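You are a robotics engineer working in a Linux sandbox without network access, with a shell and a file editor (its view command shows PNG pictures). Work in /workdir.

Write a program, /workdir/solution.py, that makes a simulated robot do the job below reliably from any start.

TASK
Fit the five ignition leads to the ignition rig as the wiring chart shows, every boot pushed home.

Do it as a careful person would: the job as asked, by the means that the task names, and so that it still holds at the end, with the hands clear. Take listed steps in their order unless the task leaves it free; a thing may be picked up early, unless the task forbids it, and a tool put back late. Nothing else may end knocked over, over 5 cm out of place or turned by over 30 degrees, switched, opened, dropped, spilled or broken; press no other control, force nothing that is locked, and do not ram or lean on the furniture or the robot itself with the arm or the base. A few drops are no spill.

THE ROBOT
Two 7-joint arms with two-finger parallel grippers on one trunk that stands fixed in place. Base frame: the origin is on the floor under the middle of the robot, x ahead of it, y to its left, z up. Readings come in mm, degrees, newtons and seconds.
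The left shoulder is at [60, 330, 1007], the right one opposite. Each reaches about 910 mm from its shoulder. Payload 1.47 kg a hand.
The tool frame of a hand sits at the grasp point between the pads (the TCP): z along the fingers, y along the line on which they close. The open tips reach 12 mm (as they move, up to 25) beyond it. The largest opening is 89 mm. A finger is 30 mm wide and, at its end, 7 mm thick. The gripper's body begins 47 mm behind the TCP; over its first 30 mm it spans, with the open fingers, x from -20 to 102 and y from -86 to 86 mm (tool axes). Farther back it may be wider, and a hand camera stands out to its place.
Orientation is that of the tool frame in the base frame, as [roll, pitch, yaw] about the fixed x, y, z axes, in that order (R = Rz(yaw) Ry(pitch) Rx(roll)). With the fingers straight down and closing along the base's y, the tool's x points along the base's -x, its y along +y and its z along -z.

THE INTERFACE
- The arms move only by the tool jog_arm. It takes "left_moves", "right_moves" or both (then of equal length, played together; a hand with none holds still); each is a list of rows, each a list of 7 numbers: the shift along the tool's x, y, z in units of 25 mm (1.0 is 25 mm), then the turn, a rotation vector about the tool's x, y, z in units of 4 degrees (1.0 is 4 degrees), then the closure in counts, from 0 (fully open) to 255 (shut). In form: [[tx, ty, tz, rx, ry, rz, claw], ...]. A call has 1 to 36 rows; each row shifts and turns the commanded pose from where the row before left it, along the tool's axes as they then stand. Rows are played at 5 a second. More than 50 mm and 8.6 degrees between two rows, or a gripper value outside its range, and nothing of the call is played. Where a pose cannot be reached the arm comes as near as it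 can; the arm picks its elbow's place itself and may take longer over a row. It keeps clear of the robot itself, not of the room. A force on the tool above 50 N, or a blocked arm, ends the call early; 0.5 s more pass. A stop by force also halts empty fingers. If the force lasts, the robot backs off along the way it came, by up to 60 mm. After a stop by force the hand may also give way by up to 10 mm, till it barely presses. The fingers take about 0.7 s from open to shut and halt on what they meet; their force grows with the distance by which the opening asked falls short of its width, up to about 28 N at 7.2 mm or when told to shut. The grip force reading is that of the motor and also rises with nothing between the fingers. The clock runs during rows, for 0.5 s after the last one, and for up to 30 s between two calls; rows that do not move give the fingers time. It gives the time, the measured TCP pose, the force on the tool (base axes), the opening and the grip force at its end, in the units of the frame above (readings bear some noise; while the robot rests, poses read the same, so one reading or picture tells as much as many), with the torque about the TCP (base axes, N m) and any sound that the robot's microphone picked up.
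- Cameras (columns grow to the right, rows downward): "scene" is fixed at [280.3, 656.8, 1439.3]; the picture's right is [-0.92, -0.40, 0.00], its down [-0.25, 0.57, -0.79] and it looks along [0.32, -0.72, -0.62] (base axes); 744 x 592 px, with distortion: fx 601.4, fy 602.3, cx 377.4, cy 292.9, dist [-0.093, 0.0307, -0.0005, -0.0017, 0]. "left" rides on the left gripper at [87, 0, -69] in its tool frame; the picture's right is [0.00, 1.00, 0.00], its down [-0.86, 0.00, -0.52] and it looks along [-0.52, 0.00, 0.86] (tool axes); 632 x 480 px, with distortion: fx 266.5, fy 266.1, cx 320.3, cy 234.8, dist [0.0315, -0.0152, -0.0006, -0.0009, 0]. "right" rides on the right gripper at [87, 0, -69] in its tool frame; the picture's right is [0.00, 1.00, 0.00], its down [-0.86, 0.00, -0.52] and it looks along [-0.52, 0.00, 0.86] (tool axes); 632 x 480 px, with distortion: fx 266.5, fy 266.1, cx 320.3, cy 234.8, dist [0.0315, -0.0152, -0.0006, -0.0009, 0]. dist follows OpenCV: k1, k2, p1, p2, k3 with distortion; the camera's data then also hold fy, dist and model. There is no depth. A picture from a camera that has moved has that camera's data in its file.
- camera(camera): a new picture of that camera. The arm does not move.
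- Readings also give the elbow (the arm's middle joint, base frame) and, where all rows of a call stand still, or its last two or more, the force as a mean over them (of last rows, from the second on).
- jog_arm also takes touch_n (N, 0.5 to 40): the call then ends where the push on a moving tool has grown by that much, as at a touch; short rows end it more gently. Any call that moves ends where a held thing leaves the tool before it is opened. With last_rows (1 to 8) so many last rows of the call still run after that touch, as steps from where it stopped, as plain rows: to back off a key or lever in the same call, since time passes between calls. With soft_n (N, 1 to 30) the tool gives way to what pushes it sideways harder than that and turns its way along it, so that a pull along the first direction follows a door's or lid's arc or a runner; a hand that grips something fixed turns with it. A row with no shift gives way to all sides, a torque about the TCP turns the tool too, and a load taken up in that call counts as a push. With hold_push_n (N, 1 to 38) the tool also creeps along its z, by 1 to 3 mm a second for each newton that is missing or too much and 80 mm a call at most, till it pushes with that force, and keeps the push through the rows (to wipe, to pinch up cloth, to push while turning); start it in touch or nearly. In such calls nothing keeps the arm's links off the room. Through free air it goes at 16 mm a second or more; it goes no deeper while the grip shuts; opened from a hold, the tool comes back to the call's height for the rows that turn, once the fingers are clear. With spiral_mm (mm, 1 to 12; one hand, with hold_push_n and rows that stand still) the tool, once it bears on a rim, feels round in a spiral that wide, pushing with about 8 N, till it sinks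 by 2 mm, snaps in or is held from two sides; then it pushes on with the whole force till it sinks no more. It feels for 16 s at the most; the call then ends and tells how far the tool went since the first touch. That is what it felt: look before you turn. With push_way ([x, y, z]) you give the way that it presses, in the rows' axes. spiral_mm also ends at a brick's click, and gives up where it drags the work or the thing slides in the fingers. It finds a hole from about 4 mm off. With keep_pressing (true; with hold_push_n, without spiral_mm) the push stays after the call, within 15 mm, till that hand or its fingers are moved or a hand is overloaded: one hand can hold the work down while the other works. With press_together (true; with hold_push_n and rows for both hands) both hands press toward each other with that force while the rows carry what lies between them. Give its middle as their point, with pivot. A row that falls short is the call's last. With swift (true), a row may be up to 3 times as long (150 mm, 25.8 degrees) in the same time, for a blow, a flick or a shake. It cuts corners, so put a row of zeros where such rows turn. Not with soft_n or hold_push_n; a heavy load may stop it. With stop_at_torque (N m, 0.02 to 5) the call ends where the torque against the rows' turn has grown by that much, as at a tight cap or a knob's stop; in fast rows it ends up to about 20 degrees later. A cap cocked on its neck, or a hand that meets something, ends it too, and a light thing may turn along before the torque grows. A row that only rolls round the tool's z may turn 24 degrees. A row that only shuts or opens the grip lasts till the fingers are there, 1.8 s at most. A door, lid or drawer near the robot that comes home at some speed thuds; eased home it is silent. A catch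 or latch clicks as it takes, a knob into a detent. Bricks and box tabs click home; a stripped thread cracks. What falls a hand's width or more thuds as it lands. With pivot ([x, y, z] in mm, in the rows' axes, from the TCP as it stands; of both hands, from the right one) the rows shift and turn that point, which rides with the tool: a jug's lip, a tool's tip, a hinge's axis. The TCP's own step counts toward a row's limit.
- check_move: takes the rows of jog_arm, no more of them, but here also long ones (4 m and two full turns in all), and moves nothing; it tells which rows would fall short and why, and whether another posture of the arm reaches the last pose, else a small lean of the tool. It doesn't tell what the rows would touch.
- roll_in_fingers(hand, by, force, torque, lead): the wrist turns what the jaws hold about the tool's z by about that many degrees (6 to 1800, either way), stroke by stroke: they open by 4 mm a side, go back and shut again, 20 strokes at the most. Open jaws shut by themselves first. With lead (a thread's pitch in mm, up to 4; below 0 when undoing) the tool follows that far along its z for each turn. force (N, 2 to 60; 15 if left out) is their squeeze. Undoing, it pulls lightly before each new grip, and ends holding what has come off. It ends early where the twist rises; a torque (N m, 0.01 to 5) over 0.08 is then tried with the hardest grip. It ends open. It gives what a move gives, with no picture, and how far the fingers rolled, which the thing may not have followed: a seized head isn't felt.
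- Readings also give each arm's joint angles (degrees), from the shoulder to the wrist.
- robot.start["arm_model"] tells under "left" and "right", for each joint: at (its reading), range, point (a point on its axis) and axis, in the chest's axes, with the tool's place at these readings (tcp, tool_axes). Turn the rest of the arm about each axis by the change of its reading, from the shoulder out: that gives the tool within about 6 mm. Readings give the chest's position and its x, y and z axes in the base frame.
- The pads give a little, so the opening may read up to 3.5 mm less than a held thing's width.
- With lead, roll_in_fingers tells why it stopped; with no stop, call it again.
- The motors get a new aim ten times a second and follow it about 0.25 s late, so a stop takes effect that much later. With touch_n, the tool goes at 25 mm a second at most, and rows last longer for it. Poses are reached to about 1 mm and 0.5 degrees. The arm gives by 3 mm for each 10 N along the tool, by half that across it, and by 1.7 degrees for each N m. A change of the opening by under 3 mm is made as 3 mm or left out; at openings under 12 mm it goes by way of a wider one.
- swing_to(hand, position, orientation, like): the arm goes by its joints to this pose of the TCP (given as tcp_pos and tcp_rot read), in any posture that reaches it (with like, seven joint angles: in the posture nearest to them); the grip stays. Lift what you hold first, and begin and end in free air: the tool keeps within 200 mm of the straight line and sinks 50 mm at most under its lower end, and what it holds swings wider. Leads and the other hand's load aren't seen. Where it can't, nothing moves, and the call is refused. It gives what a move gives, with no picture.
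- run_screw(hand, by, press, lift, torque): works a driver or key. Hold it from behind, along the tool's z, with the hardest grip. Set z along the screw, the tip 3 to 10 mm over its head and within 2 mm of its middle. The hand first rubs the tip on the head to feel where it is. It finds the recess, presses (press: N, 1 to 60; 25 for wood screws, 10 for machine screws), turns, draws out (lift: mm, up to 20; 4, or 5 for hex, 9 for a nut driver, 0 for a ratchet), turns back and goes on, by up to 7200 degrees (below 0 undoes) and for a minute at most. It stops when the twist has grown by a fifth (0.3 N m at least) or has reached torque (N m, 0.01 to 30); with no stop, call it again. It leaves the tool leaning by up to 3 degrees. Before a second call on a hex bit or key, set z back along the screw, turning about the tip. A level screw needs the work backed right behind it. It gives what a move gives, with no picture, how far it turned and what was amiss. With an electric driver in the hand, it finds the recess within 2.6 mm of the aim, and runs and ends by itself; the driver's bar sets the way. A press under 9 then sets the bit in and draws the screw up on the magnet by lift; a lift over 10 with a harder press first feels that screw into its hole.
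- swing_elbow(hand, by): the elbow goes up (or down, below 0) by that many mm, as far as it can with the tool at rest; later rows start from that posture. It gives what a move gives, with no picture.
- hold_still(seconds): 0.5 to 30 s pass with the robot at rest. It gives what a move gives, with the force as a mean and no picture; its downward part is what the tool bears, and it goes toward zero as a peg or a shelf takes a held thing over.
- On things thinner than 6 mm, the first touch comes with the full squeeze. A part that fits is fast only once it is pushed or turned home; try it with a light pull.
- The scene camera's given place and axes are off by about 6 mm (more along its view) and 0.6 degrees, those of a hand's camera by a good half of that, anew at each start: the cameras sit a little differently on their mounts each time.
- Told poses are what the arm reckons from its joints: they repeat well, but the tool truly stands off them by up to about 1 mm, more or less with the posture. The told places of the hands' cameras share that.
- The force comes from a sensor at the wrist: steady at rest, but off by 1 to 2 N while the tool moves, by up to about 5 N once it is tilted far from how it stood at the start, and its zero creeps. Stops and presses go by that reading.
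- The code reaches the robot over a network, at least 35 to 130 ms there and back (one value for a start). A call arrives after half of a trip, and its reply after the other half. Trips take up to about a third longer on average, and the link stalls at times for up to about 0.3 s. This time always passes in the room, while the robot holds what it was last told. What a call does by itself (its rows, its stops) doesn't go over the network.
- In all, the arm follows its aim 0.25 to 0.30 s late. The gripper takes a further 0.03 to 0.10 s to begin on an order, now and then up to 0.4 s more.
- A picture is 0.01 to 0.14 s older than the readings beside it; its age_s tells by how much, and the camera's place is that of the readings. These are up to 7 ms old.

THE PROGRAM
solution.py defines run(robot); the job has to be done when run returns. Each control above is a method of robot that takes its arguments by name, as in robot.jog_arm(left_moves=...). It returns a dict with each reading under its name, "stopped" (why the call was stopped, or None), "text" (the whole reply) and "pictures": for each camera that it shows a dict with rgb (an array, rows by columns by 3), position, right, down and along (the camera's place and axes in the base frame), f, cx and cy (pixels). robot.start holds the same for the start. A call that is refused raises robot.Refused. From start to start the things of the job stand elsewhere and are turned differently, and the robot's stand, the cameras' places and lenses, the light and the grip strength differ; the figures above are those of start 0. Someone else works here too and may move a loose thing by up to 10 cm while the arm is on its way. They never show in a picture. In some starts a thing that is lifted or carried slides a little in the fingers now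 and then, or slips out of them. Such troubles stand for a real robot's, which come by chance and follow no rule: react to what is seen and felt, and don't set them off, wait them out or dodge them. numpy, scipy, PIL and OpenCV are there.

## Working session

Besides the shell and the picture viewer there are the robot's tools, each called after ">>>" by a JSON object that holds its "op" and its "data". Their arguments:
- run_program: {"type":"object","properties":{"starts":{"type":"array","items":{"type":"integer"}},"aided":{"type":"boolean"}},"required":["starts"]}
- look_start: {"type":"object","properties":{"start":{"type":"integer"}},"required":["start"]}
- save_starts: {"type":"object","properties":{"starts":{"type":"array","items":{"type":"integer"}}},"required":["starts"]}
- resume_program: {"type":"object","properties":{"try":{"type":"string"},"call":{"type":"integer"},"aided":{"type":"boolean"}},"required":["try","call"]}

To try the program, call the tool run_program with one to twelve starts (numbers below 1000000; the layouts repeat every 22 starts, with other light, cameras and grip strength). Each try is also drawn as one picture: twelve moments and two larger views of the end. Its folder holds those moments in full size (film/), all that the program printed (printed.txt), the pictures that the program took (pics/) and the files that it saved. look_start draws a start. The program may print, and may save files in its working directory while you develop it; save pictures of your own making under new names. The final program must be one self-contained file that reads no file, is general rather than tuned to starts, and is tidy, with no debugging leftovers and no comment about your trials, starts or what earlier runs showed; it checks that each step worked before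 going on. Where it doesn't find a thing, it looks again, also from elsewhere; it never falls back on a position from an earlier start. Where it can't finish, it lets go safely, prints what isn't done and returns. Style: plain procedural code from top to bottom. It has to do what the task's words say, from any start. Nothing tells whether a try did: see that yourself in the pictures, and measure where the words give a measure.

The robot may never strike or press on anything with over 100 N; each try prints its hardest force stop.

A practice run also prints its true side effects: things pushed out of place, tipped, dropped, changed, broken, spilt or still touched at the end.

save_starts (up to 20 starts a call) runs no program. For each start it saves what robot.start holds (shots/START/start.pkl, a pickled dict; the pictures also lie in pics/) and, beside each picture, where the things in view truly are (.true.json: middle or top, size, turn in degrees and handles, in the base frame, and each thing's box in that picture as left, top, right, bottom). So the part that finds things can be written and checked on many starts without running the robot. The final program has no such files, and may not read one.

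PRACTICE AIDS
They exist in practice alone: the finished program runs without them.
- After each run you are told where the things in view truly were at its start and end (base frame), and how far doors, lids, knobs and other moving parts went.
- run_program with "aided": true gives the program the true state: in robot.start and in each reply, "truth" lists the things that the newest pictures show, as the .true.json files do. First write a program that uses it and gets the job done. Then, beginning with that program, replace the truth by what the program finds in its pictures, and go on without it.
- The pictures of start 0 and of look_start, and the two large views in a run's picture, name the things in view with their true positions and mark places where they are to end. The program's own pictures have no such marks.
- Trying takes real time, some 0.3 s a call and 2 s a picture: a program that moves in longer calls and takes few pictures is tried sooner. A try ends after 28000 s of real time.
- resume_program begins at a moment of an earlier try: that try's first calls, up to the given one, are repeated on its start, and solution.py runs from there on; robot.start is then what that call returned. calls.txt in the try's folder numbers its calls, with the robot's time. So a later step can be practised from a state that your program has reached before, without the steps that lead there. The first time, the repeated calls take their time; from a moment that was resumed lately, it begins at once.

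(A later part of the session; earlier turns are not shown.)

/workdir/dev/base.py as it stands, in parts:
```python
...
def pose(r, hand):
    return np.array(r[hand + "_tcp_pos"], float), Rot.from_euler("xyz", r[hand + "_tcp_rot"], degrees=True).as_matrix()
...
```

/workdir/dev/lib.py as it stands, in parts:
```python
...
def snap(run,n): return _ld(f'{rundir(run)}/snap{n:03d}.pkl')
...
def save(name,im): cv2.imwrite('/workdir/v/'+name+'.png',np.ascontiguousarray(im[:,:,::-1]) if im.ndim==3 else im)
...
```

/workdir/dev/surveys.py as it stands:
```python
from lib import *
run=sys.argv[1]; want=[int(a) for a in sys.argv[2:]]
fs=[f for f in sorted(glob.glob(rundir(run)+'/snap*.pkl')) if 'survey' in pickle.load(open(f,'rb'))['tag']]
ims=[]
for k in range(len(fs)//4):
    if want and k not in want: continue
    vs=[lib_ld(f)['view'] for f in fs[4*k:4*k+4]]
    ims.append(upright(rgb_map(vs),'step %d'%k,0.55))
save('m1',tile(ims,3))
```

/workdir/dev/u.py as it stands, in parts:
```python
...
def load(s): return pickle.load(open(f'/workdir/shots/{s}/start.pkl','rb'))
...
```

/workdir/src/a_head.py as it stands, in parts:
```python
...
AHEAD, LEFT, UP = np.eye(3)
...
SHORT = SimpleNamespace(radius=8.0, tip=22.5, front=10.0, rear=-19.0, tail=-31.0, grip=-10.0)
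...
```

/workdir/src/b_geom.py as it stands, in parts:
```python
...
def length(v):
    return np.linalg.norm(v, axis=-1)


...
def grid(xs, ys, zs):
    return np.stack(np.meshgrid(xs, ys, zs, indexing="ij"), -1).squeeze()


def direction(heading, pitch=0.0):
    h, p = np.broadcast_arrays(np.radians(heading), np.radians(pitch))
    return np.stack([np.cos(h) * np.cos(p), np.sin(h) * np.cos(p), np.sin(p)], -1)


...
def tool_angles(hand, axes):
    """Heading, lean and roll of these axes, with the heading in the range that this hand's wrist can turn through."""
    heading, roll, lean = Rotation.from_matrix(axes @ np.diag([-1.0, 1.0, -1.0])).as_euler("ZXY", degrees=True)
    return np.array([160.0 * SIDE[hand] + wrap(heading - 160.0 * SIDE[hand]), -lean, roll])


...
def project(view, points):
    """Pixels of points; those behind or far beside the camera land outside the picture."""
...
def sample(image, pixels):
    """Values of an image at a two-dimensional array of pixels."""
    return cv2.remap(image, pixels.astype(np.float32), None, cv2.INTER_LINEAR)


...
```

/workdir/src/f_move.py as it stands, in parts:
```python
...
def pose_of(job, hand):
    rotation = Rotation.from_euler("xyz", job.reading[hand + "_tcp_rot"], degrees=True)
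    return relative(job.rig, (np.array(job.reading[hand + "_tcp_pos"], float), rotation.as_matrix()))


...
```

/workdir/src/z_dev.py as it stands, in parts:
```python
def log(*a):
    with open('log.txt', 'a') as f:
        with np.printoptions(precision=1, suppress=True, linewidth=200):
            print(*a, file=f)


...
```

View /workdir/v/m1.png

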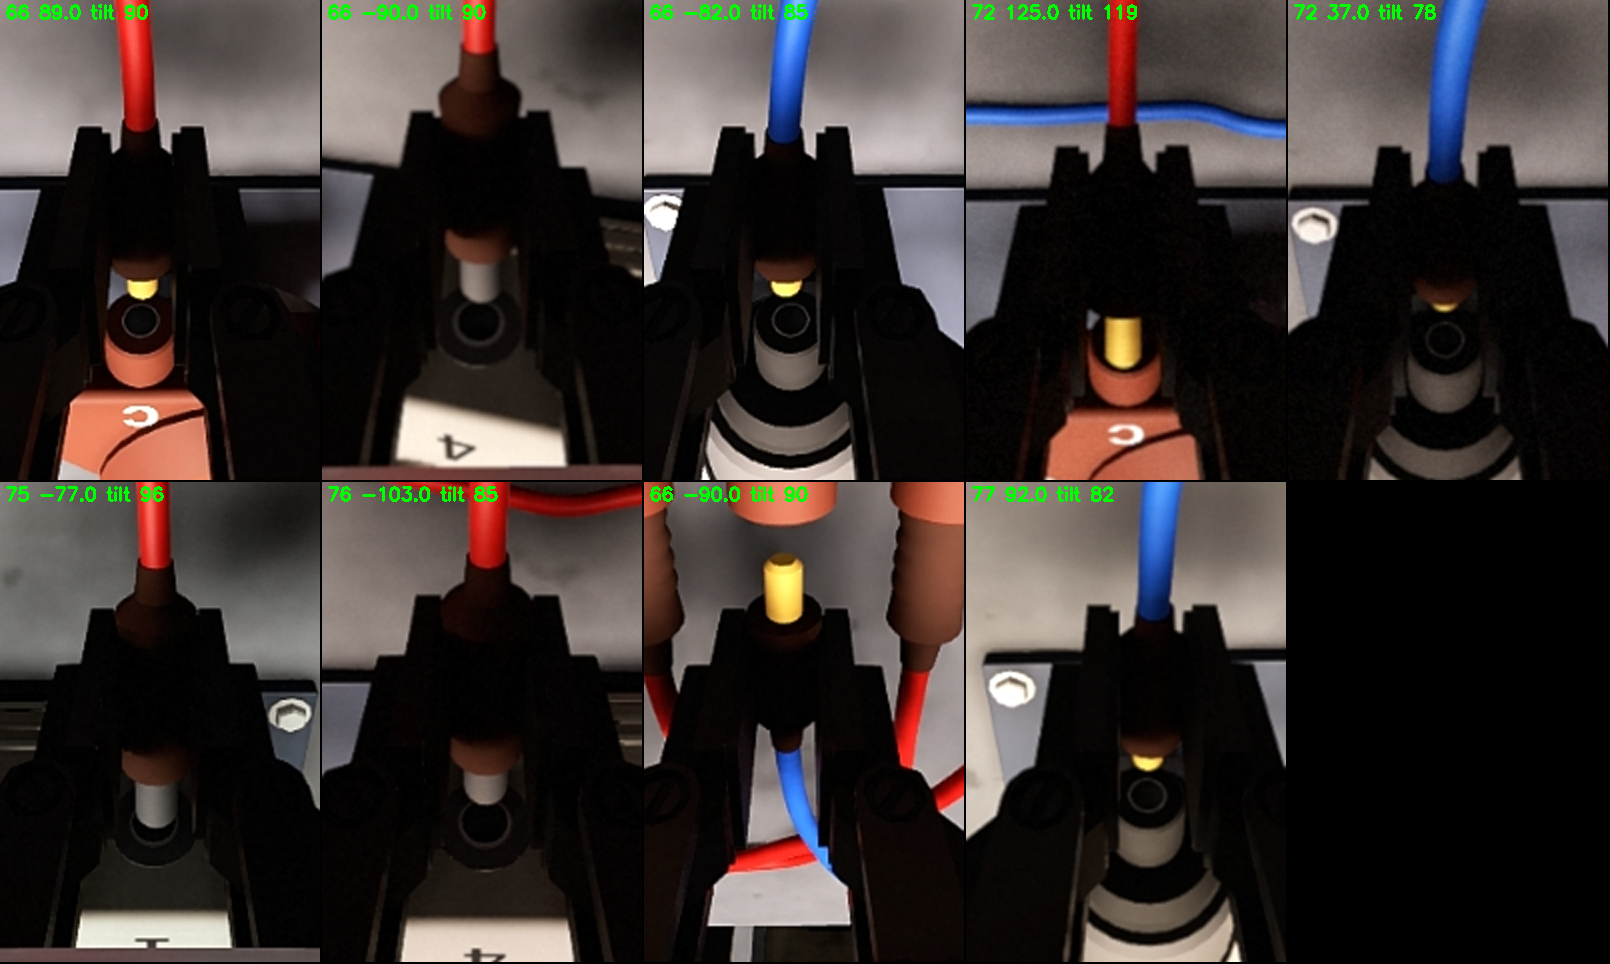

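```bash
cd /workdir && cat > dev/pushes.py <<'E'
# compact view of each push: run [socket]
import re,sys,glob
def nums(s): return [float(x) for x in re.findall(r'-?\d+\.?\d*',s)]
for f in sorted(glob.glob('/workdir/runs/%s/log.txt'%sys.argv[1])):
    out=[];pose=None;held=''
    for l in open(f):
        m=re.match(r'\s+#(\d+) ([\d.]+) (\w+) ([LR]) (\[[^]]*\]) (\[[^]]*\]) F (\[[^]]*\])',l)
        if m: pose=nums(m[5]);ang=nums(m[6]);snap='snap' in l; pop='pop' in l
        if m and (snap or pop): out.append('SNAP' if snap else 'POP')
        if l.strip().startswith('push '):
            v=nums(l); out.append('%.0f/%.1f(%.0f,%.0f)'%(v[0],pose[2],-v[1],v[3]))
        if 'HELD' in l: held=l[l.index('true-assumed')+13:].strip()
        if 'INSERT' in l or 'MISSED' in l or ('SETBACK' in l):
            if len(sys.argv)<3 or any(' %s '%s in l for s in sys.argv[2:]) or 'SETBACK' in l:
                print(f[-15:-8],l.strip()[:40],'|',held,'|',' '.join(out))
            out=[]
E
python dev/pushes.py 016_start71 coil; python dev/pushes.py 016_start68 4;  python dev/pushes.py 016_start76 4; python dev/pushes.py 016_start77 coil
```

```text
start71 MISSED coil 0.0 | [ 1.9 -0.6 -0.4] yaw -80.0 tilt 84 | 3/18.4(1,0) 3/18.4(5,2) 6/19.5(5,4) 6/19.6(8,4) 7/19.5(10,4) 8/19.4(11,3) 8/19.5(14,3) 8/19.5(17,4) 8/19.6(20,4) 8/19.7(24,4) 8/19.9(28,4) 8/20.0(32,4) 8/20.1(36,6) 8/20.1(36,3) 8/19.7(40,5) 9/19.5(40,5) 9/19.6(39,4) 10/19.3(39,4) 10/19.1(39,4) 10/18.8(40,4) 11/18.4(40,4) 11/18.3(40,4) 12/18.1(40,5) 12/17.7(4,1) 12/17.7(7,2) 12/17.7(11,4)
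start71 MISSED coil -3.0 | [ 3.2 -0.7 -1.3] yaw -82.0 tilt 87 | 4/15.0(1,0) 4/15.0(4,2) 4/15.2(9,5) 4/15.5(12,5)
start71 MISSED coil 3.0 | [ 3.3  0.  -1.2] yaw -90.0 tilt 90 | 3/20.7(2,-0) 3/20.7(8,3) 3/20.8(11,3) 3/20.9(14,3)
start71 MISSED coil -6.0 | [ 4.  -0.1 -0.8] yaw -90.0 tilt 90 | 3/11.4(1,-0) 3/11.5(5,2) 3/11.5(8,2) 3/11.5(12,3)
start71 MISSED coil 6.0 | [ 4.  -0.4 -0.9] yaw -90.0 tilt 90 | 3/24.0(3,1) 3/24.0(8,4) 3/24.1(11,4) 3/24.1(14,4)
start71 SETBACK the boot did not go into socket  | [ 4.1  0.  -1.5] yaw -90.0 tilt 90 | 
start71 MISSED coil 0.0 | [ 2.5 -0.  -1.3] yaw -79.0 tilt 82 | 4/20.1(2,3) 5/20.2(3,3) 6/20.3(4,2) 6/20.3(8,4) 6/20.5(10,3) 7/20.5(14,5) 8/20.5(15,4) 8/20.6(20,5) 8/20.4(21,4) 8/20.4(25,4) 8/20.5(29,4) 9/20.6(32,4) 9/20.5(33,3) 9/20.4(38,5) 9/20.4(39,4) 9/20.1(40,5) 9/20.1(39,5) 9/20.0(40,6) 9/19.9(41,6)
start71 SETBACK an arm fell short of its goal | [ 3.5  0.2 -1.3] yaw -79.0 tilt 83 | 
start71 MISSED coil 0.0 | [ 1.6 -0.2 -1.8] yaw -80.0 tilt 82 | 3/18.1(-0,0) 3/18.1(5,2) 5/19.5(6,4) 5/19.6(7,3) 6/19.3(10,4) 7/19.6(13,4) 8/19.5(14,3) 8/19.5(18,4) 8/19.6(22,4) 8/19.5(24,5) 8/19.6(27,5) 8/19.6(30,5) 8/19.6(34,5) 8/19.5(38,5) 8/19.5(39,4) 9/19.4(40,5) 9/19.5(40,5) 9/19.4(39,4) 10/19.0(40,5) 10/18.8(40,4) 10/18.8(41,5) 11/18.6(39,4) 11/18.1(6,4) 11/18.1(6,2) 11/18.2(10,2) 11/18.2(14,4)
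start71 INSERT coil -3.0 [ 3.1  0.5 -1.1] [-4.3  | [ 3.2  0.5 -2. ] yaw -80.0 tilt 84 | 4/15.0(2,1) 4/15.2(6,3) 4/15.5(10,5) 6/16.8(5,-0) 9/16.6(6,2) 10/16.8(9,4) 11/16.9(12,4) 11/17.0(14,4) 11/17.1(18,5) 12/17.2(20,5) 12/17.2(23,5) 12/17.2(25,4) 13/17.2(27,4) 14/17.1(30,3) SNAP 15/17.2(31,2)
start68 SETBACK the lead slipped out of the righ |  | 
start68 MISSED 4 0.0 | [ 0.9  0.5 -0.6] yaw -98.0 tilt 87 | 4/18.5(3,1) 4/18.8(7,3) 4/19.0(12,6) 4/19.4(14,5)
start68 MISSED 4 -3.0 | [ 0.8  0.1 -0.8] yaw -97.0 tilt 87 | 2/14.3(1,-1) 2/14.3(4,1) 2/14.3(8,1) 2/14.2(12,3) 2/13.9(14,3)
start68 MISSED 4 3.0 | [ 1.1 -0.1 -0.8] yaw -100.0 tilt 86 | 3/20.8(4,-0) 5/20.1(2,-2) 6/19.9(4,-1) 7/19.7(7,0) 8/19.9(10,1) 8/19.9(12,2) 9/20.1(16,3) 9/20.2(18,3) 10/20.2(20,2) 10/20.1(23,3) 11/19.9(25,2) 11/19.8(29,3) 12/19.4(29,2) 13/19.1(30,1) 14/18.9(32,2) 15/18.7(33,1) 15/18.5(36,2) 16/18.5(38,1) 17/18.4(38,2) 17/18.1(39,2) 18/18.4(40,4) 18/18.3(41,4) 18/18.0(41,4) 19/17.7(41,5)
start68 SETBACK stopped in row 20 (left hand): t | [ 2.5  0.  -0.7] yaw -92.0 tilt 90 | 
start68 INSERT 4 0.0 [ 2.2  0.9 -0.3] [-6.2 -3.8 | [0.8 0.3 0.1] yaw -91.0 tilt 88 | 6/21.0(-0,-0) 7/21.1(2,1) 7/21.1(3,1) 8/21.2(7,3) 9/21.4(9,2) 12/21.1(5,1) 14/21.2(6,1) 14/21.2(9,2) 14/21.4(13,3) 14/21.5(17,4) 14/21.6(19,3) 15/21.6(24,5) 15/21.6(24,3) 15/21.5(27,3) 16/21.4(30,3) 16/21.3(31,4) 16/21.3(34,3) 16/21.2(37,3) 17/21.2(38,2) SNAP 21/21.1(36,1)
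start68 SETBACK the lead slipped out of the righ | [1.3 0.1 0.4] yaw -90.0 tilt 90 | 
start76 MISSED 4 0.0 | [0.4 0.5 0.9] yaw -91.0 tilt 90 | 2/16.6(-0,-0) 2/16.7(6,3) 2/17.0(9,2) 2/17.1(12,4) 2/17.4(16,5)
start76 MISSED 4 -3.0 | [0.2 0.1 0.9] yaw -91.0 tilt 90 | 0/13.9(0,0) 0/13.9(5,2) 0/14.0(9,2) 0/13.9(13,3)
start76 MISSED 4 3.0 | [ 0.1 -0.1  0.7] yaw -91.0 tilt 90 | 2/19.2(0,-0) 2/19.0(4,-0) 5/18.4(2,-2) 6/18.2(4,-1) 8/18.1(8,0) 8/18.2(10,1) 12/18.2(5,-2) 14/17.9(7,-1) 14/18.0(11,1) 14/18.0(14,2) 14/18.1(16,2) 15/18.4(22,4) 15/18.6(25,4) 16/18.5(28,5) 16/18.6(30,5) 16/18.7(36,5) 16/18.9(38,4) 17/18.7(41,4)
start76 MISSED 4 -6.0 | [0.2 0.5 0.8] yaw -91.0 tilt 90 | 0/11.1(0,0) 0/11.1(4,2) 0/11.2(9,2) 0/11.0(13,3)
start76 MISSED 4 6.0 | [0.1 0.2 1.3] yaw -95.0 tilt 88 | 1/22.7(0,0) 0/22.8(4,0) 1/22.7(11,4) 0/22.7(14,4)
start76 SETBACK the boot did not go into socket  | [0.2 0.7 0.8] yaw -94.0 tilt 88 | 
start76 MISSED 4 0.0 | [-0.1  0.5 -0.6] yaw -103.0 tilt 85 | 1/17.5(1,0) 1/17.8(6,2) 1/17.9(10,3) 1/18.2(15,5)
start76 MISSED 4 -3.0 | [-0.1  0.9 -0.4] yaw -103.0 tilt 85 | 1/15.0(0,0) 1/15.0(6,3) 1/15.1(10,3) 1/15.1(16,5)
start76 MISSED 4 3.0 | [ 0.4  0.4 -0.9] yaw -103.0 tilt 84 | 5/20.3(2,-1) 6/19.9(5,0) 6/20.0(8,1) 7/20.2(12,2) 7/20.1(16,3) 8/20.2(19,4) 8/20.3(23,5) 8/20.6(28,5) 8/20.6(30,5) 8/20.6(34,5) 8/20.3(37,4) 10/19.7(39,4) 11/19.1(37,1) 12/18.4(39,0) 14/18.1(40,1) 15/18.0(40,0) 16/17.9(42,1)
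start76 SETBACK an arm fell short of its goal | [ 2.2  0.2 -1.6] yaw -93.0 tilt 89 | 
start76 SETBACK the fingers missed the lead | [ 2.2  0.2 -1.6] yaw -93.0 tilt 89 | 
start76 SETBACK the fingers missed the lead | [ 2.2  0.2 -1.6] yaw -93.0 tilt 89 | 
start76 MISSED 4 0.0 | [-0.   0.3  0.9] yaw -90.0 tilt 90 | 3/16.7(-0,0) 2/16.7(6,3) 3/16.9(10,4) 3/17.1(11,3) 3/17.4(16,5)
start76 MISSED 4 -3.0 | [-0.   0.5  0.8] yaw -91.0 tilt 90 | 1/13.6(1,-0) 1/13.8(6,2) 1/13.6(11,4) 1/13.6(14,4)
start76 INSERT 4 3.0 [1.3 0.4 0.8] [-3.6 -0.8 -3 | [0.4 0.7 1. ] yaw -91.0 tilt 90 | 2/18.8(1,-1) 2/18.4(5,-1) 2/17.7(6,-1) 3/17.8(7,-4) 7/17.2(6,-1) 8/17.2(10,2) 11/17.4(6,-1) 14/17.3(5,-1) 14/17.2(10,1) 14/17.2(14,2) 14/17.4(15,2) 15/17.6(20,3) 16/17.8(22,3) 16/17.9(25,4) SNAP 21/17.8(18,-1)
start76 SETBACK the fingers missed the lead | [0.9 0.5 0. ] yaw -91.0 tilt 90 | 
start76 SETBACK the fingers missed the lead | [0.9 0.5 0. ] yaw -91.0 tilt 90 | 
start76 SETBACK the fingers missed the lead | [0.9 0.5 0. ] yaw -91.0 tilt 90 | 
start76 SETBACK the fingers missed the lead | [0.9 0.5 0. ] yaw -91.0 tilt 90 | 
start77 SETBACK the lead slipped out of the righ | [ 0.3 -0.7  1.2] yaw -90.0 tilt 90 | 
start77 MISSED coil 0.0 | [ 1.2 -1.6 -0.6] yaw 92.0 tilt 82 | 4/19.5(-2,1) 3/19.7(3,4) 4/19.8(6,4) 4/20.0(8,4) 5/20.1(11,4) 5/19.9(16,5) 6/20.2(18,5) 6/20.3(21,4) 7/20.0(28,7) 7/20.0(30,5) 7/19.9(34,5) 7/19.8(36,4) 8/19.5(40,5) 8/19.4(42,3)
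start77 SETBACK an arm fell short of its goal | [ 2.3 -1.3 -1.2] yaw 92.0 tilt 85 | 
start77 MISSED coil 0.0 | [ 2.1 -1.7 -0.4] yaw 92.0 tilt 81 | 2/17.8(0,0) 2/17.9(6,3) 2/18.2(11,5) 3/18.3(14,5) 6/19.9(13,7) 6/20.0(16,3) 6/20.0(19,5) 7/20.1(23,5) 7/20.2(29,6) 7/20.3(32,6) 7/20.4(36,5) 7/20.4(40,5) 7/20.4(42,4)
start77 MISSED coil -3.0 | [ 2.5 -1.5 -0.2] yaw 92.0 tilt 81 | 2/13.7(0,-0) 2/13.8(6,2) 2/13.7(10,3) 2/13.6(14,3)
start77 MISSED coil 3.0 | [ 1.9 -1.5 -0.5] yaw 92.0 tilt 81 | 4/19.7(2,-1) 5/19.6(6,0) 5/19.6(10,2) 6/19.6(13,2) 6/19.7(17,4) 7/19.5(19,4) 7/19.6(25,5) 8/19.6(28,5) 8/19.7(33,5) 8/19.7(37,5) 8/19.7(39,5) 9/19.2(43,4)
start77 MISSED coil -6.0 | [ 2.9 -1.5 -0.5] yaw 92.0 tilt 83 | 2/10.9(0,-0) 2/11.0(6,2) 2/11.2(11,4) 2/11.3(17,4)
start77 MISSED coil 6.0 | [ 3.6 -1.9 -0.4] yaw 91.0 tilt 84 | 2/24.0(1,0) 2/24.1(6,2) 2/24.1(11,3) 2/24.0(14,4)
start77 SETBACK the boot did not go into socket  | [ 3.2 -1.9 -1.1] yaw 92.0 tilt 83 | 
start77 MISSED coil 0.0 | [ 1.  -1.5 -0.5] yaw 92.0 tilt 80 | 2/17.9(0,0) 2/18.0(7,4) 4/19.4(7,4) 5/19.2(11,6) 5/19.3(13,4) 6/19.3(15,5) 6/19.3(20,6) 6/19.4(23,4) 6/19.5(28,5) 6/19.5(31,6) 6/19.8(35,5) 7/19.9(40,6) 7/19.4(43,6)
start77 SETBACK an arm fell short of its goal | [ 2.  -1.3 -0.7] yaw 92.0 tilt 81 | 
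start77 MISSED coil 0.0 | [ 0.5 -1.4 -0.4] yaw 91.0 tilt 81 | 2/17.9(-0,0) 2/18.1(5,2) 2/18.3(10,5) 5/19.7(8,3) 5/19.7(14,5) 5/19.6(15,5) 6/19.7(18,4) 6/19.7(23,5) 6/19.7(26,5) 6/19.8(31,6) 6/19.8(36,6) 7/19.6(38,5) 7/19.3(42,4)
start77 SETBACK an arm fell short of its goal | [ 1.3 -1.4 -0.4] yaw 91.0 tilt 83 | 
start77 MISSED coil 0.0 | [ 1.9 -1.5 -0.8] yaw 92.0 tilt 80 | 3/18.5(0,0) 3/18.6(6,3) 3/18.9(11,5) 3/19.0(14,4)
start77 MISSED coil -3.0 | [ 2.4 -1.7 -0.6] yaw 92.0 tilt 80 | 2/14.9(0,-0) 2/14.9(6,2) 2/14.8(12,4) 2/14.8(16,4)
start77 MISSED coil 3.0 | [ 1.5 -1.5 -0.7] yaw 93.0 tilt 79 | 4/20.4(2,1) 4/20.6(6,2) 5/20.6(10,2) 5/20.6(13,3) 6/20.6(18,4) 7/20.5(20,4) 7/20.5(23,4) 7/20.6(29,6) 7/20.7(31,4) 7/20.8(36,5) 7/20.9(41,5) 8/20.7(45,5)
start77 MISSED coil -6.0 | [ 2.6 -1.3 -0.7] yaw 92.0 tilt 81 | 2/12.7(0,-0) 2/12.8(6,2) 2/13.0(12,4) 2/13.1(13,4)
start77 MISSED coil 6.0 | [ 2.8 -1.9 -0.4] yaw 92.0 tilt 81 | 2/23.6(0,0) 2/23.6(6,2) 2/23.5(11,3) 2/23.2(14,4)
start77 SETBACK the boot did not go into socket  | [ 2.8 -1.4 -0.4] yaw 92.0 tilt 81 | 
start77 INSERT coil 0.0 [ 1.5 -0.7  0.2] [-2.6 - | [ 1.6 -1.2  0.5] yaw 90.0 tilt 90 | 3/17.5(-0,0) 4/17.6(3,2) 4/17.6(7,3) 5/17.6(7,2) 7/17.6(7,2) 8/17.7(12,4) 8/17.8(15,4) 9/18.3(18,5) 9/18.4(20,4) 10/18.3(24,4) SNAP 14/18.1(18,1)
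```

```bash
cd /workdir && cat > dev/t32.py <<'E'
# collect the pictures of held boots with their true pose in the tool's frame
from lib import *
import re
out=[]
for d in sorted(glob.glob('/workdir/runs/%s_start*'%sys.argv[1])):
    run=os.path.basename(d); lines=open(d+'/log.txt').read().split('\n')
    for i,l in enumerate(lines):
        if 'HELD' not in l: continue
        n=int(lines[i-1].split()[2]); s=snap(run,n); hand=s['cam']; g=s['held'][hand]
        job=SimpleNamespace(reading=s['reading'],rig=s['rig']); pose=pose_of(job,hand)
        b=min([t for t in s['things'] if 'boot' in t['name']],key=lambda t:length(t['c']-pose[0]-pose[1]@g.offset))
        out.append(SimpleNamespace(run=run,n=n,tag=l.split()[1],hand=hand,grasp=g,pose=pose,view=s['view'],true=(b['c']-pose[0])@pose[1],tilt=b['tilt'],yaw=b['yaw'],c=b['c']))
        out[-1].view.shares=out[-1].view.shares.astype(np.float16)
print(b, s['reading'])
pickle.dump(out,open('/workdir/dev/held_%s.pkl'%sys.argv[1],'wb')); print(len(out))
strips=[]
for h in sorted(out,key=lambda h:(h.grasp.turn,h.grasp.part.kind.radius,h.tag)):
    if h.tag!='before': continue
    pts=h.pose[0]+grid(np.arange(50,-85,-0.3),np.arange(-2,2.1,0.5),[18.])@h.pose[1].T
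    strips.append(sample(h.view.rgb,project(h.view,pts))); strips.append(strips[-1][:,:1]*0+80)
save('m1',(255*(np.hstack(strips)/255.)**0.6).astype(np.uint8))
E
python dev/t32.py 016
```

```text
{'name': 'short boot', 'centre': [686.0, -254.0, 799.0], 'size': [16.0, 16.0, 45.0], 'yaw': 90.0, 'tilt': 90, 'foot_top_z': [789.0, 808.0], 'c': array([ -34.46, -140.77,    0.12])} {'stopped': None, 'text': "t: 1464.7\nleft_tcp_pos: [593.2, 326.9, 989.3]\nleft_tcp_rot: [-179.9, -8.3, -171.7]\nleft_contact_force: [-0.1, 0.3, 0.2]\nleft_wrist_torque: [-0.04, 0.0, 0.01]\nleft_width: 88.4\nleft_grasp_force: 0.0\nleft_joint angles: [-25.1, 20.9, 30.5, 88.0, -8.6, 82.1, -165.3]\nleft_elbow: [204.0, 368.1, 1265.0]\nright_tcp_pos: [677.6, -252.8, 817.1]\nright_tcp_rot: [-179.9, 0.1, -179.6]\nright_contact_force: [0.2, -0.9, -0.1]\nright_wrist_torque: [0.1, 0.02, -0.02]\nright_width: 15.6\nright_grasp_force: 27.3\nright_joint angles: [-5.6, 39.8, 16.5, 87.3, -13.0, 54.7, -165.5]\nright_elbow: [287.1, -337.0, 1200.1]\nright joints allow a turn about the tool's z of: [360.0, -20.0]\nchest position: [-0.1, 0.1, 1007.0]\nchest axes: [[1.0, 0.0, 0.0], [0.0, 1.0, 0.0], [0.0, 0.0, 1.0]]", 't': 1464.7, 'left_tcp_pos': [593.2, 326.9, 989.3], 'left_tcp_rot': [-179.9, -8.3, -171.7], 'left_contact_force': [-0.1, 0.3, 0.2], 'left_wrist_torque': [-0.04, 0.0, 0.01], 'left_width': 88.4, 'left_grasp_force': 0.0, 'left_joint angles': [-25.1, 20.9, 30.5, 88.0, -8.6, 82.1, -165.3], 'left_elbow': [204.0, 368.1, 1265.0], 'right_tcp_pos': [677.6, -252.8, 817.1], 'right_tcp_rot': [-179.9, 0.1, -179.6], 'right_contact_force': [0.2, -0.9, -0.1], 'right_wrist_torque': [0.1, 0.02, -0.02], 'right_width': 15.6, 'right_grasp_force': 27.3, 'right_joint angles': [-5.6, 39.8, 16.5, 87.3, -13.0, 54.7, -165.5], 'right_elbow':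 [287.1, -337.0, 1200.1], "right joints allow a turn about the tool's z of": [360.0, -20.0], 'chest position': [-0.1, 0.1, 1007.0], 'chest axes': [[1.0, 0.0, 0.0], [0.0, 1.0, 0.0], [0.0, 0.0, 1.0]]}
234
```

View /workdir/v/m1.png

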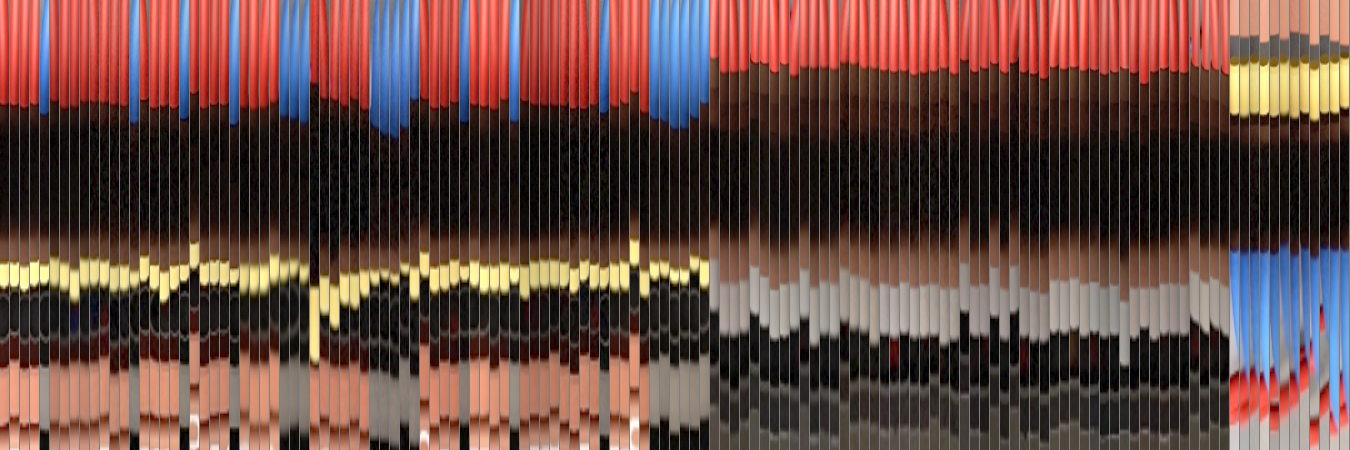

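```bash
cd /workdir && cat > dev/t33.py <<'E'
from lib import *
H=pickle.load(open('/workdir/dev/held_016.pkl','rb'))
def in_plane(grasp,centre,lean,along,up):
    ahead=direction(180.0,lean)*(-1 if grasp.turn else 1)
    return centre+np.multiply.outer(along,ahead)+np.multiply.outer(up,direction(180.0,lean-90.0))
def edges(h):
    g=h.grasp;kind=g.part.kind
    alongs=np.arange(kind.tail-22,kind.tip+42,0.25)
    line=in_plane(g,g.offset,g.lean,alongs,0*alongs)[:,None]+np.arange(-1.5,1.6,0.75)[:,None]*LEFT
    px=project(h.view,h.pose[0]+line@h.pose[1].T)
    col=sample(h.view.rgb.astype(np.float32),px).mean(1)
    slope=np.gradient(cv2.GaussianBlur(col,(1,0),2.5),axis=0)
    ch=0 if g.part.colour=='red' else 2
    tail=np.argmin(slope[:,ch]*(alongs<kind.rear+10))
    front=np.argmax(slope[:,1]*(alongs>0)*(alongs<kind.tip+15))
    tip=np.argmin(slope[:,1]*(alongs>alongs[front])*(alongs<alongs[front]+30))
    return px[[tail,front,tip],2]
def marks(g):
    k=g.part.kind; r=3.6 if k==SHORT else 5.2
    return (np.array([k.tail,k.front,k.tip]), np.array([4.0,r,-r]) if g.turn else np.array([3.5,k.radius-0.5,r]))
def predicted(h,centre,lean):
    return project(h.view,h.pose[0]+in_plane(h.grasp,centre,lean,*marks(h.grasp))@h.pose[1].T)
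if __name__=='__main__':
  groups={}
  for h in H:
    g=h.grasp
    # true lean in tool frame
    tl=tool_angles(h.hand,h.pose[1])[1]
    pitch=h.tilt-90
    lean=(tl+pitch) if g.turn else (tl-pitch)
    h.lean=lean
    e=edges(h)[:,1]-predicted(h,h.true*[1,0,1],lean)[:,1]
    groups.setdefault((g.turn,g.part.kind.radius,abs(pitch)>3),[]).append(e)
    if np.abs(e).max()>5: print(h.run,h.n,h.tag,h.tilt,h.yaw,e)
  for k,v in groups.items(): print(k,len(v),np.median(v,0),np.std(v,0), np.std(np.diff(v,axis=1),0))
E
python dev/t33.py
```

```text
016_start66 72 before 90 -90.0 [-1.35 -0.09  6.25]
016_start67 82 before 89 -91.0 [-0.76  2.22  8.01]
016_start68 36 missed 87 -97.0 [-1.35 -1.12 -8.68]
016_start68 38 missed 90 -92.0 [  1.09 -10.22 -19.07]
016_start68 94 before 90 -91.0 [-0.84  1.37  8.25]
016_start69 26 missed 90 -91.0 [-0.97 -1.2  -8.  ]
016_start69 82 before 90 -89.0 [ 1.26  4.83 11.04]
016_start69 90 missed 87 83.0 [ 2.33  8.78 19.24]
016_start70 26 missed 90 -90.0 [-0.13 -0.36 -6.4 ]
016_start70 43 missed 90 -90.0 [ 1.05  0.12 -5.6 ]
016_start70 55 missed 90 -91.0 [-0.86 -1.38 -8.46]
016_start70 67 missed 89 -92.0 [-0.96 -1.01 -6.27]
016_start70 81 before 90 -90.0 [-0.84  1.67  7.93]
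016_start70 89 missed 87 84.0 [ 0.05  3.87 16.85]
016_start71 43 missed 89 -92.0 [-1.33 -1.29 -6.11]
016_start71 82 before 90 -90.0 [-3.28  1.58  8.21]
016_start71 90 missed 87 -82.0 [ 2.74 10.25 22.31]
016_start71 102 missed 83 -79.0 [ 2.69  9.89 26.66]
016_start71 110 missed 84 -80.0 [-0.62  6.61 23.02]
016_start72 23 missed 136 150.0 [  1.36 -14.99 -18.54]
016_start72 24 missed 140 152.0 [ 1.87  0.72 -9.98]
016_start72 38 missed 90 -91.0 [-0.16 -0.64 -6.56]
016_start72 68 missed 96 -75.0 [ -0.69  -1.54 -11.12]
016_start72 79 missed 90 90.0 [ 0.59 25.15  8.73]
016_start72 129 before 90 -90.0 [-0.53  1.63  8.25]
016_start72 137 missed 85 73.0 [-1.84  6.81 21.53]
016_start72 139 missed 86 80.0 [ 0.23  7.91 22.16]
016_start72 147 missed 78 44.0 [-0.48  7.52 25.31]
016_start72 157 missed 78 48.0 [ 0.71  9.85 27.51]
016_start72 159 missed 78 49.0 [-1.43  7.42 25.5 ]
016_start72 169 missed 78 44.0 [-2.48  6.17 23.97]
016_start73 25 missed 89 -92.0 [-2.49 -1.36 -8.15]
016_start73 71 missed 89 -93.0 [ 2.21  1.13 -5.35]
016_start73 79 before 90 -89.0 [-2.24  1.16  7.99]
016_start74 50 missed 89 92.0 [-1.43 -0.52 -6.26]
016_start74 62 missed 90 -90.0 [-1.26 -1.18 -6.15]
016_start74 70 before 90 -90.0 [-2.14  0.17  6.98]
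016_start75 61 missed 92 -85.0 [ 1.55 16.69 11.31]
016_start76 30 missed 90 -91.0 [ 0.82  0.41 -6.8 ]
016_start76 32 missed 90 -91.0 [  0.39 -14.86 -20.5 ]
016_start76 44 missed 89 -93.0 [ 0.55 14.25 14.7 ]
016_start76 60 missed 90 -91.0 [ 0.11  0.04 -6.22]
016_start76 137 before 91 -90.0 [-1.1   0.92  8.42]
016_start77 67 before 89 90.0 [ 1.51  5.4  11.3 ]
016_start77 75 missed 85 92.0 [ 2.64  9.97 24.  ]
016_start77 83 missed 81 92.0 [ 2.74 10.57 25.99]
016_start77 85 missed 83 92.0 [ 1.4  10.11 24.93]
016_start77 95 missed 81 92.0 [ 1.1   9.51 25.65]
016_start77 103 missed 83 91.0 [ 2.34 10.04 25.05]
016_start77 113 missed 81 92.0 [ 2.22 10.11 25.58]
016_start77 137 before 86 -100.0 [ 1.05  4.62 10.07]
016_start77 138 missed 86 -100.0 [ 2.2   6.13 28.58]
016_start77 139 missed 86 -100.0 [-0.15  3.58 29.66]
(np.float64(0.0), 8.0, False) 53 [ 0.67  0.15 -0.96] [1.24 2.03 4.82] [1.65 3.  ]
(np.float64(0.0), 9.0, False) 93 [ 0.1  -0.12 -1.44] [1.3  4.06 4.22] [3.9  2.56]
(np.float64(180.0), 8.0, False) 11 [-0.84  1.58  8.21] [1.34 1.65 1.43] [0.98 0.47]
(np.float64(0.0), 8.0, True) 68 [ 0.1   0.38 -0.35] [ 1.46  4.25 11.03] [4.01 7.2 ]
(np.float64(0.0), 9.0, True) 6 [ 0.92  0.72 -0.48] [1.59 1.09 1.08] [0.72 0.7 ]
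(np.float64(180.0), 8.0, True) 3 [ 1.05  4.62 28.58] [0.96 1.04 8.99] [0.15 8.99]
```

```bash
cd /workdir && cat > dev/t34.py <<'E'
from t33 import *
import t33
def marks(g):
    k=g.part.kind; r=3.4 if k==SHORT else 4.8
    return (np.array([k.tail,k.front,k.tip-(2.5 if g.turn else 0)]), np.array([4.0,r,-r] if g.turn else [3.5,k.radius-0.5,r]))
t33.marks=marks
res=[];E={}
for h in H:
    if h.tag!='before': continue
    g=h.grasp; tl=tool_angles(h.hand,h.pose[1])[1]; pitch=h.tilt-90
    lean=(tl+pitch) if g.turn else (tl-pitch)
    seen=edges(h)[:,1]
    E.setdefault((g.turn,g.part.kind.radius),[]).append(seen-predicted(h,h.true*[1,0,1],lean)[:,1])
    def placed(x):
        l=g.lean+x[2]
        return in_plane(g,in_plane(g,g.offset,g.lean,g.along,0.)+[x[0],0,x[1]],l,-g.along,0.),l
    f=least_squares(lambda x:np.r_[(predicted(h,*placed(x))[:,1]-seen)/0.5,x/[1.2,1.0,10.]],np.zeros(3))
    c,l=placed(f.x)
    tip=lambda c,l: in_plane(g,c,l,g.part.kind.tip,0.)
    res.append([pitch,l-lean,*(tip(c,l)-tip(h.true,lean))[[0,2]],*(tip(g.offset,g.lean)-tip(h.true,lean))[[0,2]],f.cost,g.turn,g.part.kind.radius,*f.x])
res=np.array(res)
for k,v in E.items(): print(k,len(v),np.median(v,0),np.std(v,0), np.std(np.diff(v,axis=1),0))
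for turn,r in ((0,8),(0,9),(180,8)):
    for big in (0,1):
        m=(res[:,7]==turn)&(res[:,8]==r)&((abs(res[:,0])>2)==big)
        if m.any(): print(turn,r,big,m.sum(),'mean',res[m,1:7].mean(0),'std',res[m,1:7].std(0))
print(res[(abs(res[:,0])>2)|(res[:,6]>3)])
E
cd dev && python t34.py
```

```text
(np.float64(0.0), 8.0) 71 [ 0.31 -0.01 -0.5 ] [1.15 0.9  1.01] [0.75 0.43]
(np.float64(0.0), 9.0) 52 [ 0.15 -0.11 -0.4 ] [1.39 1.12 0.93] [0.66 0.41]
(np.float64(180.0), 8.0) 12 [-0.84  1.95  2.62] [1.4  1.74 1.33] [0.96 0.55]
0 8 0 42 mean [ 0.61  0.1   0.19 -0.24 -0.24  0.28] std [0.35 0.48 0.45 0.54 0.54 0.18]
0 8 1 29 mean [-0.5  -1.31  0.91 -1.17  0.07  1.25] std [0.87 0.91 0.63 0.88 3.85 1.22]
0 9 0 48 mean [ 0.28  0.08  0.11 -0.75 -0.39  0.5 ] std [0.37 0.44 0.48 0.62 0.72 0.36]
0 9 1 4 mean [ 0.17 -0.86  0.54 -0.83  1.07  0.5 ] std [0.59 0.37 0.24 0.6  2.84 0.5 ]
180 8 0 11 mean [ 2.74 -0.19 -1.8   0.73 -0.42  1.29] std [0.62 0.65 0.64 0.88 0.54 0.77]
180 8 1 1 mean [ 4.04  0.3  -4.3  -0.3  -5.1   0.77] std [0. 0. 0. 0. 0. 0.]
[[ -5.    -0.76  -0.3    0.89  -0.37  -1.22   0.45   0.     8.    -0.01  -0.24   4.14]
 [ -3.    -0.57  -0.64   0.83  -0.95  -1.02   0.1    0.     9.     0.28   0.06   2.33]
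 [ -7.    -1.26  -1.21   0.36  -0.37  -1.81   1.65   0.     8.    -1.01  -1.08   5.74]
 [  4.     1.26  -0.8    1.39  -0.03   3.62   0.53   0.     8.    -0.8   -0.68  -2.74]
 [ -6.    -0.01  -1.65   2.13  -0.77  -0.11   2.02   0.     8.    -1.05  -1.11   5.89]
 [ -7.    -0.35  -1.13   1.89  -0.6   -1.05   1.48   0.     8.    -0.75  -0.83   6.65]
 [  3.     0.96  -0.44   0.71  -0.67   2.46   0.13   0.     9.     0.2   -0.11  -2.14]
 [ -6.    -0.53  -2.15   1.08  -2.05  -1.96   0.22   0.     8.    -0.25  -0.06   5.47]
 [ -8.    -1.16  -2.75   1.77  -2.68  -1.71   0.33   0.     8.    -0.29  -0.28   6.64]
 [ -8.    -1.29  -2.26   1.91  -1.8   -1.37   0.53   0.     8.    -0.69  -0.52   6.71]
 [ 29.     0.69  -0.59   0.19  -4.06  14.67   6.31   0.     8.    -0.44   0.98 -28.41]
 [  9.     0.06  -0.49   0.16  -0.25   5.75   0.71   0.     8.    -0.63  -0.59  -8.84]
 [ 10.     0.73  -0.37   1.14  -0.31   6.98   0.66   0.     8.    -0.52  -0.38  -9.67]
 [  4.     0.72  -0.37  -0.3   -0.46   1.73   0.11   0.     8.     0.04  -0.11  -3.38]
 [  6.     0.    -0.22   0.35  -1.02   3.42   0.47   0.     8.     0.63   0.21  -5.8 ]
 [ -8.    -0.64  -1.07   1.35  -0.18  -1.62   1.57   0.     8.    -1.15  -1.08   7.16]
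 [-12.    -1.98  -2.45   1.    -1.09  -2.9    3.12   0.     8.    -1.82  -1.58   9.72]
 [-11.    -1.31  -2.61   1.51  -1.41  -2.46   2.65   0.     8.    -1.65  -1.45   9.59]
 [-11.    -1.59  -2.36   1.99  -1.7   -2.21   2.07   0.     8.    -1.09  -1.11   9.41]
 [  4.     0.2   -0.01   0.01  -0.99   1.72   0.55   0.     8.     0.89   0.61  -4.1 ]
 [ -8.    -0.97  -1.95   0.76  -1.56  -2.23   1.85   0.     8.    -0.62  -0.88   6.83]
 [  3.     1.13   0.58   0.37  -0.52   0.83   0.71   0.     8.     1.08   0.6   -1.87]
 [ -7.    -0.96  -1.51   1.1   -1.03  -1.76   0.56   0.     8.    -0.66  -0.57   6.04]
 [  4.     0.26  -0.29   0.74  -0.73   2.81   0.15   0.     8.     0.36   0.22  -4.04]
 [  6.     0.47  -1.43   0.23  -1.68   5.01   0.43   0.     9.     0.03  -0.38  -5.73]
 [ -5.    -0.2   -0.91   0.4   -0.02  -2.17   1.34   0.     9.    -1.05  -1.04   4.7 ]
 [ -3.     0.35  -0.57   0.63  -0.39  -0.71   0.71   0.     8.    -0.24  -0.49   3.25]
 [ -4.    -0.99  -1.22   0.35  -1.31  -0.99   0.67   0.     8.     0.05  -0.32   2.91]
 [ -8.    -1.12  -2.02   0.52  -1.45  -2.5    1.22   0.     8.    -0.8   -0.81   6.78]
 [ -9.    -1.08  -2.52   0.87  -2.39  -3.17   0.95   0.     8.    -0.46  -0.55   8.12]
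 [-10.    -1.48  -2.03   0.5   -1.38  -3.41   1.42   0.     8.    -1.01  -0.91   8.52]
 [ -9.    -0.87  -1.55   0.42  -0.8   -3.13   1.84   0.     8.    -1.08  -1.05   8.13]
 [-10.    -1.48  -2.21   1.23  -2.27  -3.06   0.82   0.     8.    -0.28  -0.41   8.32]
 [ -4.     4.04   0.3   -4.3   -0.3   -5.1    0.77 180.     8.     0.6    0.87   0.14]]
```

```bash
cd /workdir && grep -h -A1 "STEP blue middle coil 1" runs/016_start*/log.txt | grep LEAD | cut -c1-80; awk '/^SETBACK the boot did not go into socket 1/,/^STEP red 1 A 0 t 747/' runs/016_start75/log.txt | sed -E 's/J \[[^]]*\]//g' | cut -c1-150 | grep -v OUT | head -50; python dev/surveys.py 016_start75 4 5 6
```

```text
   LEAD blue bur 0 ('r', [-272.0, -178.0], -126)
   LEAD blue bur 0 ('r', [-248.0, -196.0], -114)
   LEAD blue bur 0 ('r', [-254.0, -192.0], -114)
   LEAD blue bur 0 ('r', [-272.0, -178.0], -120)
   LEAD blue bur 0 ('r', [-272.0, -176.0], -120)
   LEAD blue bur 0 ('r', [-272.0, -178.0], -120)
   LEAD blue bur 0 ('r', [-192.0, -228.0], -96)
   LEAD blue bur 0 ('r', [-258.0, -186.0], -114)
   LEAD blue bur 0 ('r', [-262.0, -182.0], -114)
   LEAD blue bur 0 ('r', [-184.0, -228.0], -90)
   LEAD blue bur 0 ('r', [-264.0, -186.0], -114)
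   LEAD blue bur 0 ('r', [-184.0, -230.0], -90)
   LEAD blue bur 0 ('r', [-266.0, -184.0], -114)
   LEAD blue bur 0 ('r', [-240.0, -202.0], -108)
   LEAD blue bur 0 ('r', [-250.0, -194.0], -114)
   LEAD blue bur 0 ('r', [-264.0, -186.0], -120)
   LEAD blue bur 0 ('r', [-264.0, -180.0], -120)
   LEAD blue bur 0 ('r', [-192.0, -230.0], -96)
   LEAD blue bur 0 ('r', [-244.0, -196.0], -108)
   LEAD blue bur 0 ('r', [-174.0, -232.0], -90)
   LEAD blue bur 0 ('r', [-272.0, -172.0], -114)
   LEAD blue bur 0 ('r', [-202.0, -226.0], -96)
   LEAD blue bur 0 ('r', [-242.0, -202.0], -114)
SETBACK the boot did not go into socket 1
  #408 650.1 put_away L [-59.3 325.2  25.1] [0.  0.4 0.1] F [ 0.8  0.  -0.6] w 16.6   
  #409 652.8 carry_to L [-59.8 325.5  63.2] [0.  0.4 0.2] F [ 0.6 -0.1 -0.5] w 16.6   
  #410 660.7 carry_to L [-228.   286.8   62.3] [89.   0.2 -0.2] F [ 0.6  0.1 -0.3] w 16.9   
  #411 661.6 carry_to L [-229.9  286.    62.2] [89.9  0.1 -0.2] F [ 0.7 -0.1 -0.5] w 16.9   
  #412 666.1 carry_to L [-230.5  313.8  -14.4] [89.9 -0.2 -0.3] F [ 0.5 -0.1 -0.6] w 16.6   
  #413 668.0 lay_down L [-230.3  313.4  -31.7] [89.8 -0.3 -0.2] F [ 0.3 -0.2 -0.3] w 16.6   
  #414 669.5 set_opening L [-229.9  313.1  -31.6] [89.8 -0.4  0.2] F [ 0.9 -0.5  0.2] w 21.6   
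  #415 671.2 withdraw L [-229.7  313.8   -3.4] [89.8 -0.4  0.2] F [ 0.4  0.  -0.4] w 21.6   
  #416 672.9 withdraw L [-230.3  313.9   60.4] [89.9 -0.1 -0. ] F [ 0.8  0.  -0.3] w 21.6   
  #417 676.4 withdraw L [-123.9  440.6  189.7] [ 8.2 -8.2 -0.2] F [ 0.6 -0.3  0.2] w 88.9   ['heard: thud']
  #418 677.3 swing L [-123.7  440.6  190.5] [ 8.1 -8.2 -0.2] F [ 0.7 -0.3 -0.3] w 88.9   
  #419 678.2 withdraw R [-125.  -240.3  191. ] [-8.  -8.1  0.2] F [-0.4  0.3  0.3] w 88.9   
  #420 680.5 survey L [-125.2  220.9  190. ] [ 7.8 -7.9  0.2] F [ 0.6  0.1 -0.3] w 88.9   
  #421 pic 65 left ['survey', 'next_step']
  #422 683.0 survey L [-125.1  441.   190.3] [ 8.2 -7.9 -0.1] F [ 0.6 -0.3 -0.1] w 88.9   
  #423 pic 66 left ['survey', 'next_step']
  #424 685.7 survey R [-123.7  -20.9  189.4] [-8.1 -7.9 -0.2] F [-0.2  0.2 -0.1] w 88.9   
  #425 pic 67 right ['survey', 'next_step']
  #426 688.1 survey R [-124.  -241.3  191. ] [-8.  -7.9  0.1] F [-0.3 -0.  -0.7] w 88.9   
  #427 pic 68 right ['survey', 'next_step']
STEP red 1 A 1 t 688.1
   LEAD blue bur 0 ('l', [-138.0, -118.0], 72) ('r', [-240.0, -442.0], -108)
   UNPLUG A
  #428 694.4 take_seated R [-21.1  60.7  88.2] [-0.1 -0.2 -0.2] F [-0.4 -0.  -0.2] w 20.2   
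   GRASP right 8.0 along -11.0 turn 0.0 lean 0.0 roll 0.0 depth 6.5
  #429 696.3 close_on R [-21.6  59.5  47.7] [0.  0.2 0.1] F [-0.8 -0.  -0.2] w 20.2   
  #430 699.6 close_on R [-21.7  59.9  20.3] [ 0.  -0.2 -0.1] F [-0.1 -0.2  0.4] w 19.4   
  #431 700.9 set_opening R [-21.8  59.9  20.2] [ 0.  -0.2 -0.1] F [-0.1 -0.3  0.1] w 14.8   
  #432 705.8 put_away R [-49.2  59.8  20.1] [ 0.  -0.1  0.1] F [ 0.1  0.  -0.2] w 14.8   ['heard: pop']
  #433 708.7 carry_to R [-49.6  59.6  64.5] [ 0.  -0.1  0.1] F [-0.5  0.5 -0.7] w 14.8   
  #434 716.6 carry_to R [-172.3  -61.1   64.3] [-61.4  -0.   -0.2] F [-0.2  0.4 -0.4] w 14.8   
  #435 720.7 carry_to R [-229.2 -116.    64.4] [-89.8  -0.    0. ] F [-0.3  0.1 -0.4] w 14.8   
  #436 725.2 carry_to R [-228.9 -142.9  -12. ] [-90.2  -0.    0. ] F [-0.4  0.3  0.3] w 14.8   
  #437 727.5 lay_down R [-229.8 -142.9  -30.1] [-90.2  -0.    0. ] F [-0.3 -0.4  0.6] w 14.8  row 6 (right hand): the force on the tool changed by as 
  #438 728.8 set_opening R [-229.9 -142.8  -30.1] [-90.2  -0.    0. ] F [-0.2 -0.1  0.3] w 20.5   
  #439 729.7 withdraw L [-124.8  440.5  190.4] [ 8.2 -7.9  0. ] F [ 0.6 -0.2 -0.1] w 88.9   
  #440 730.6 swing L [-124.8  440.5  190.4] [ 8.2 -7.9  0. ] F [ 0.7 -0.1 -0.2] w 88.9   
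  #441 732.1 withdraw R [-230.  -142.8   -2.5] [-90.1  -0.    0. ] F [-0.8  0.3 -0.2] w 20.5   
  #442 733.8 withdraw R [-229.6 -143.    60.9] [-90.   -0.    0.2] F [-0.5 -0.1 -0.6] w 20.5   
  #443 737.3 withdraw R [-123.2 -240.7  189.7] [-8.3 -8.2  0. ] F [-0.2  0.4 -0.5] w 88.9   ['heard: thud, thud']
  #444 739.6 survey L [-125.1  220.1  190.5] [ 7.7 -7.9  0. ] F [ 1.1 -0.1 -0.3] w 88.9   
  #445 pic 69 left ['survey', 'next_step']
  #446 742.1 survey L [-124.9  441.1  191. ] [ 8.2 -8.4  0.1] F [ 0.7 -0.4 -0.3] w 88.9   
  #447 pic 70 left ['survey', 'next_step']
  #448 744.6 survey R [-124.2  -20.1  190.6] [-7.7 -7.9 -0.1] F [ 0.3 -0.1  0.1] w 88.9   
  #449 pic 71 right ['survey', 'next_step']
  #450 747.1 survey R [-125.1 -242.1  190.3] [-8.2 -8.3 -0.1] F [-0.2  0.9  0.1] w 88.9   
  #451 pic 72 right ['survey', 'next_step']
STEP red 1 A 0 t 747.1
```

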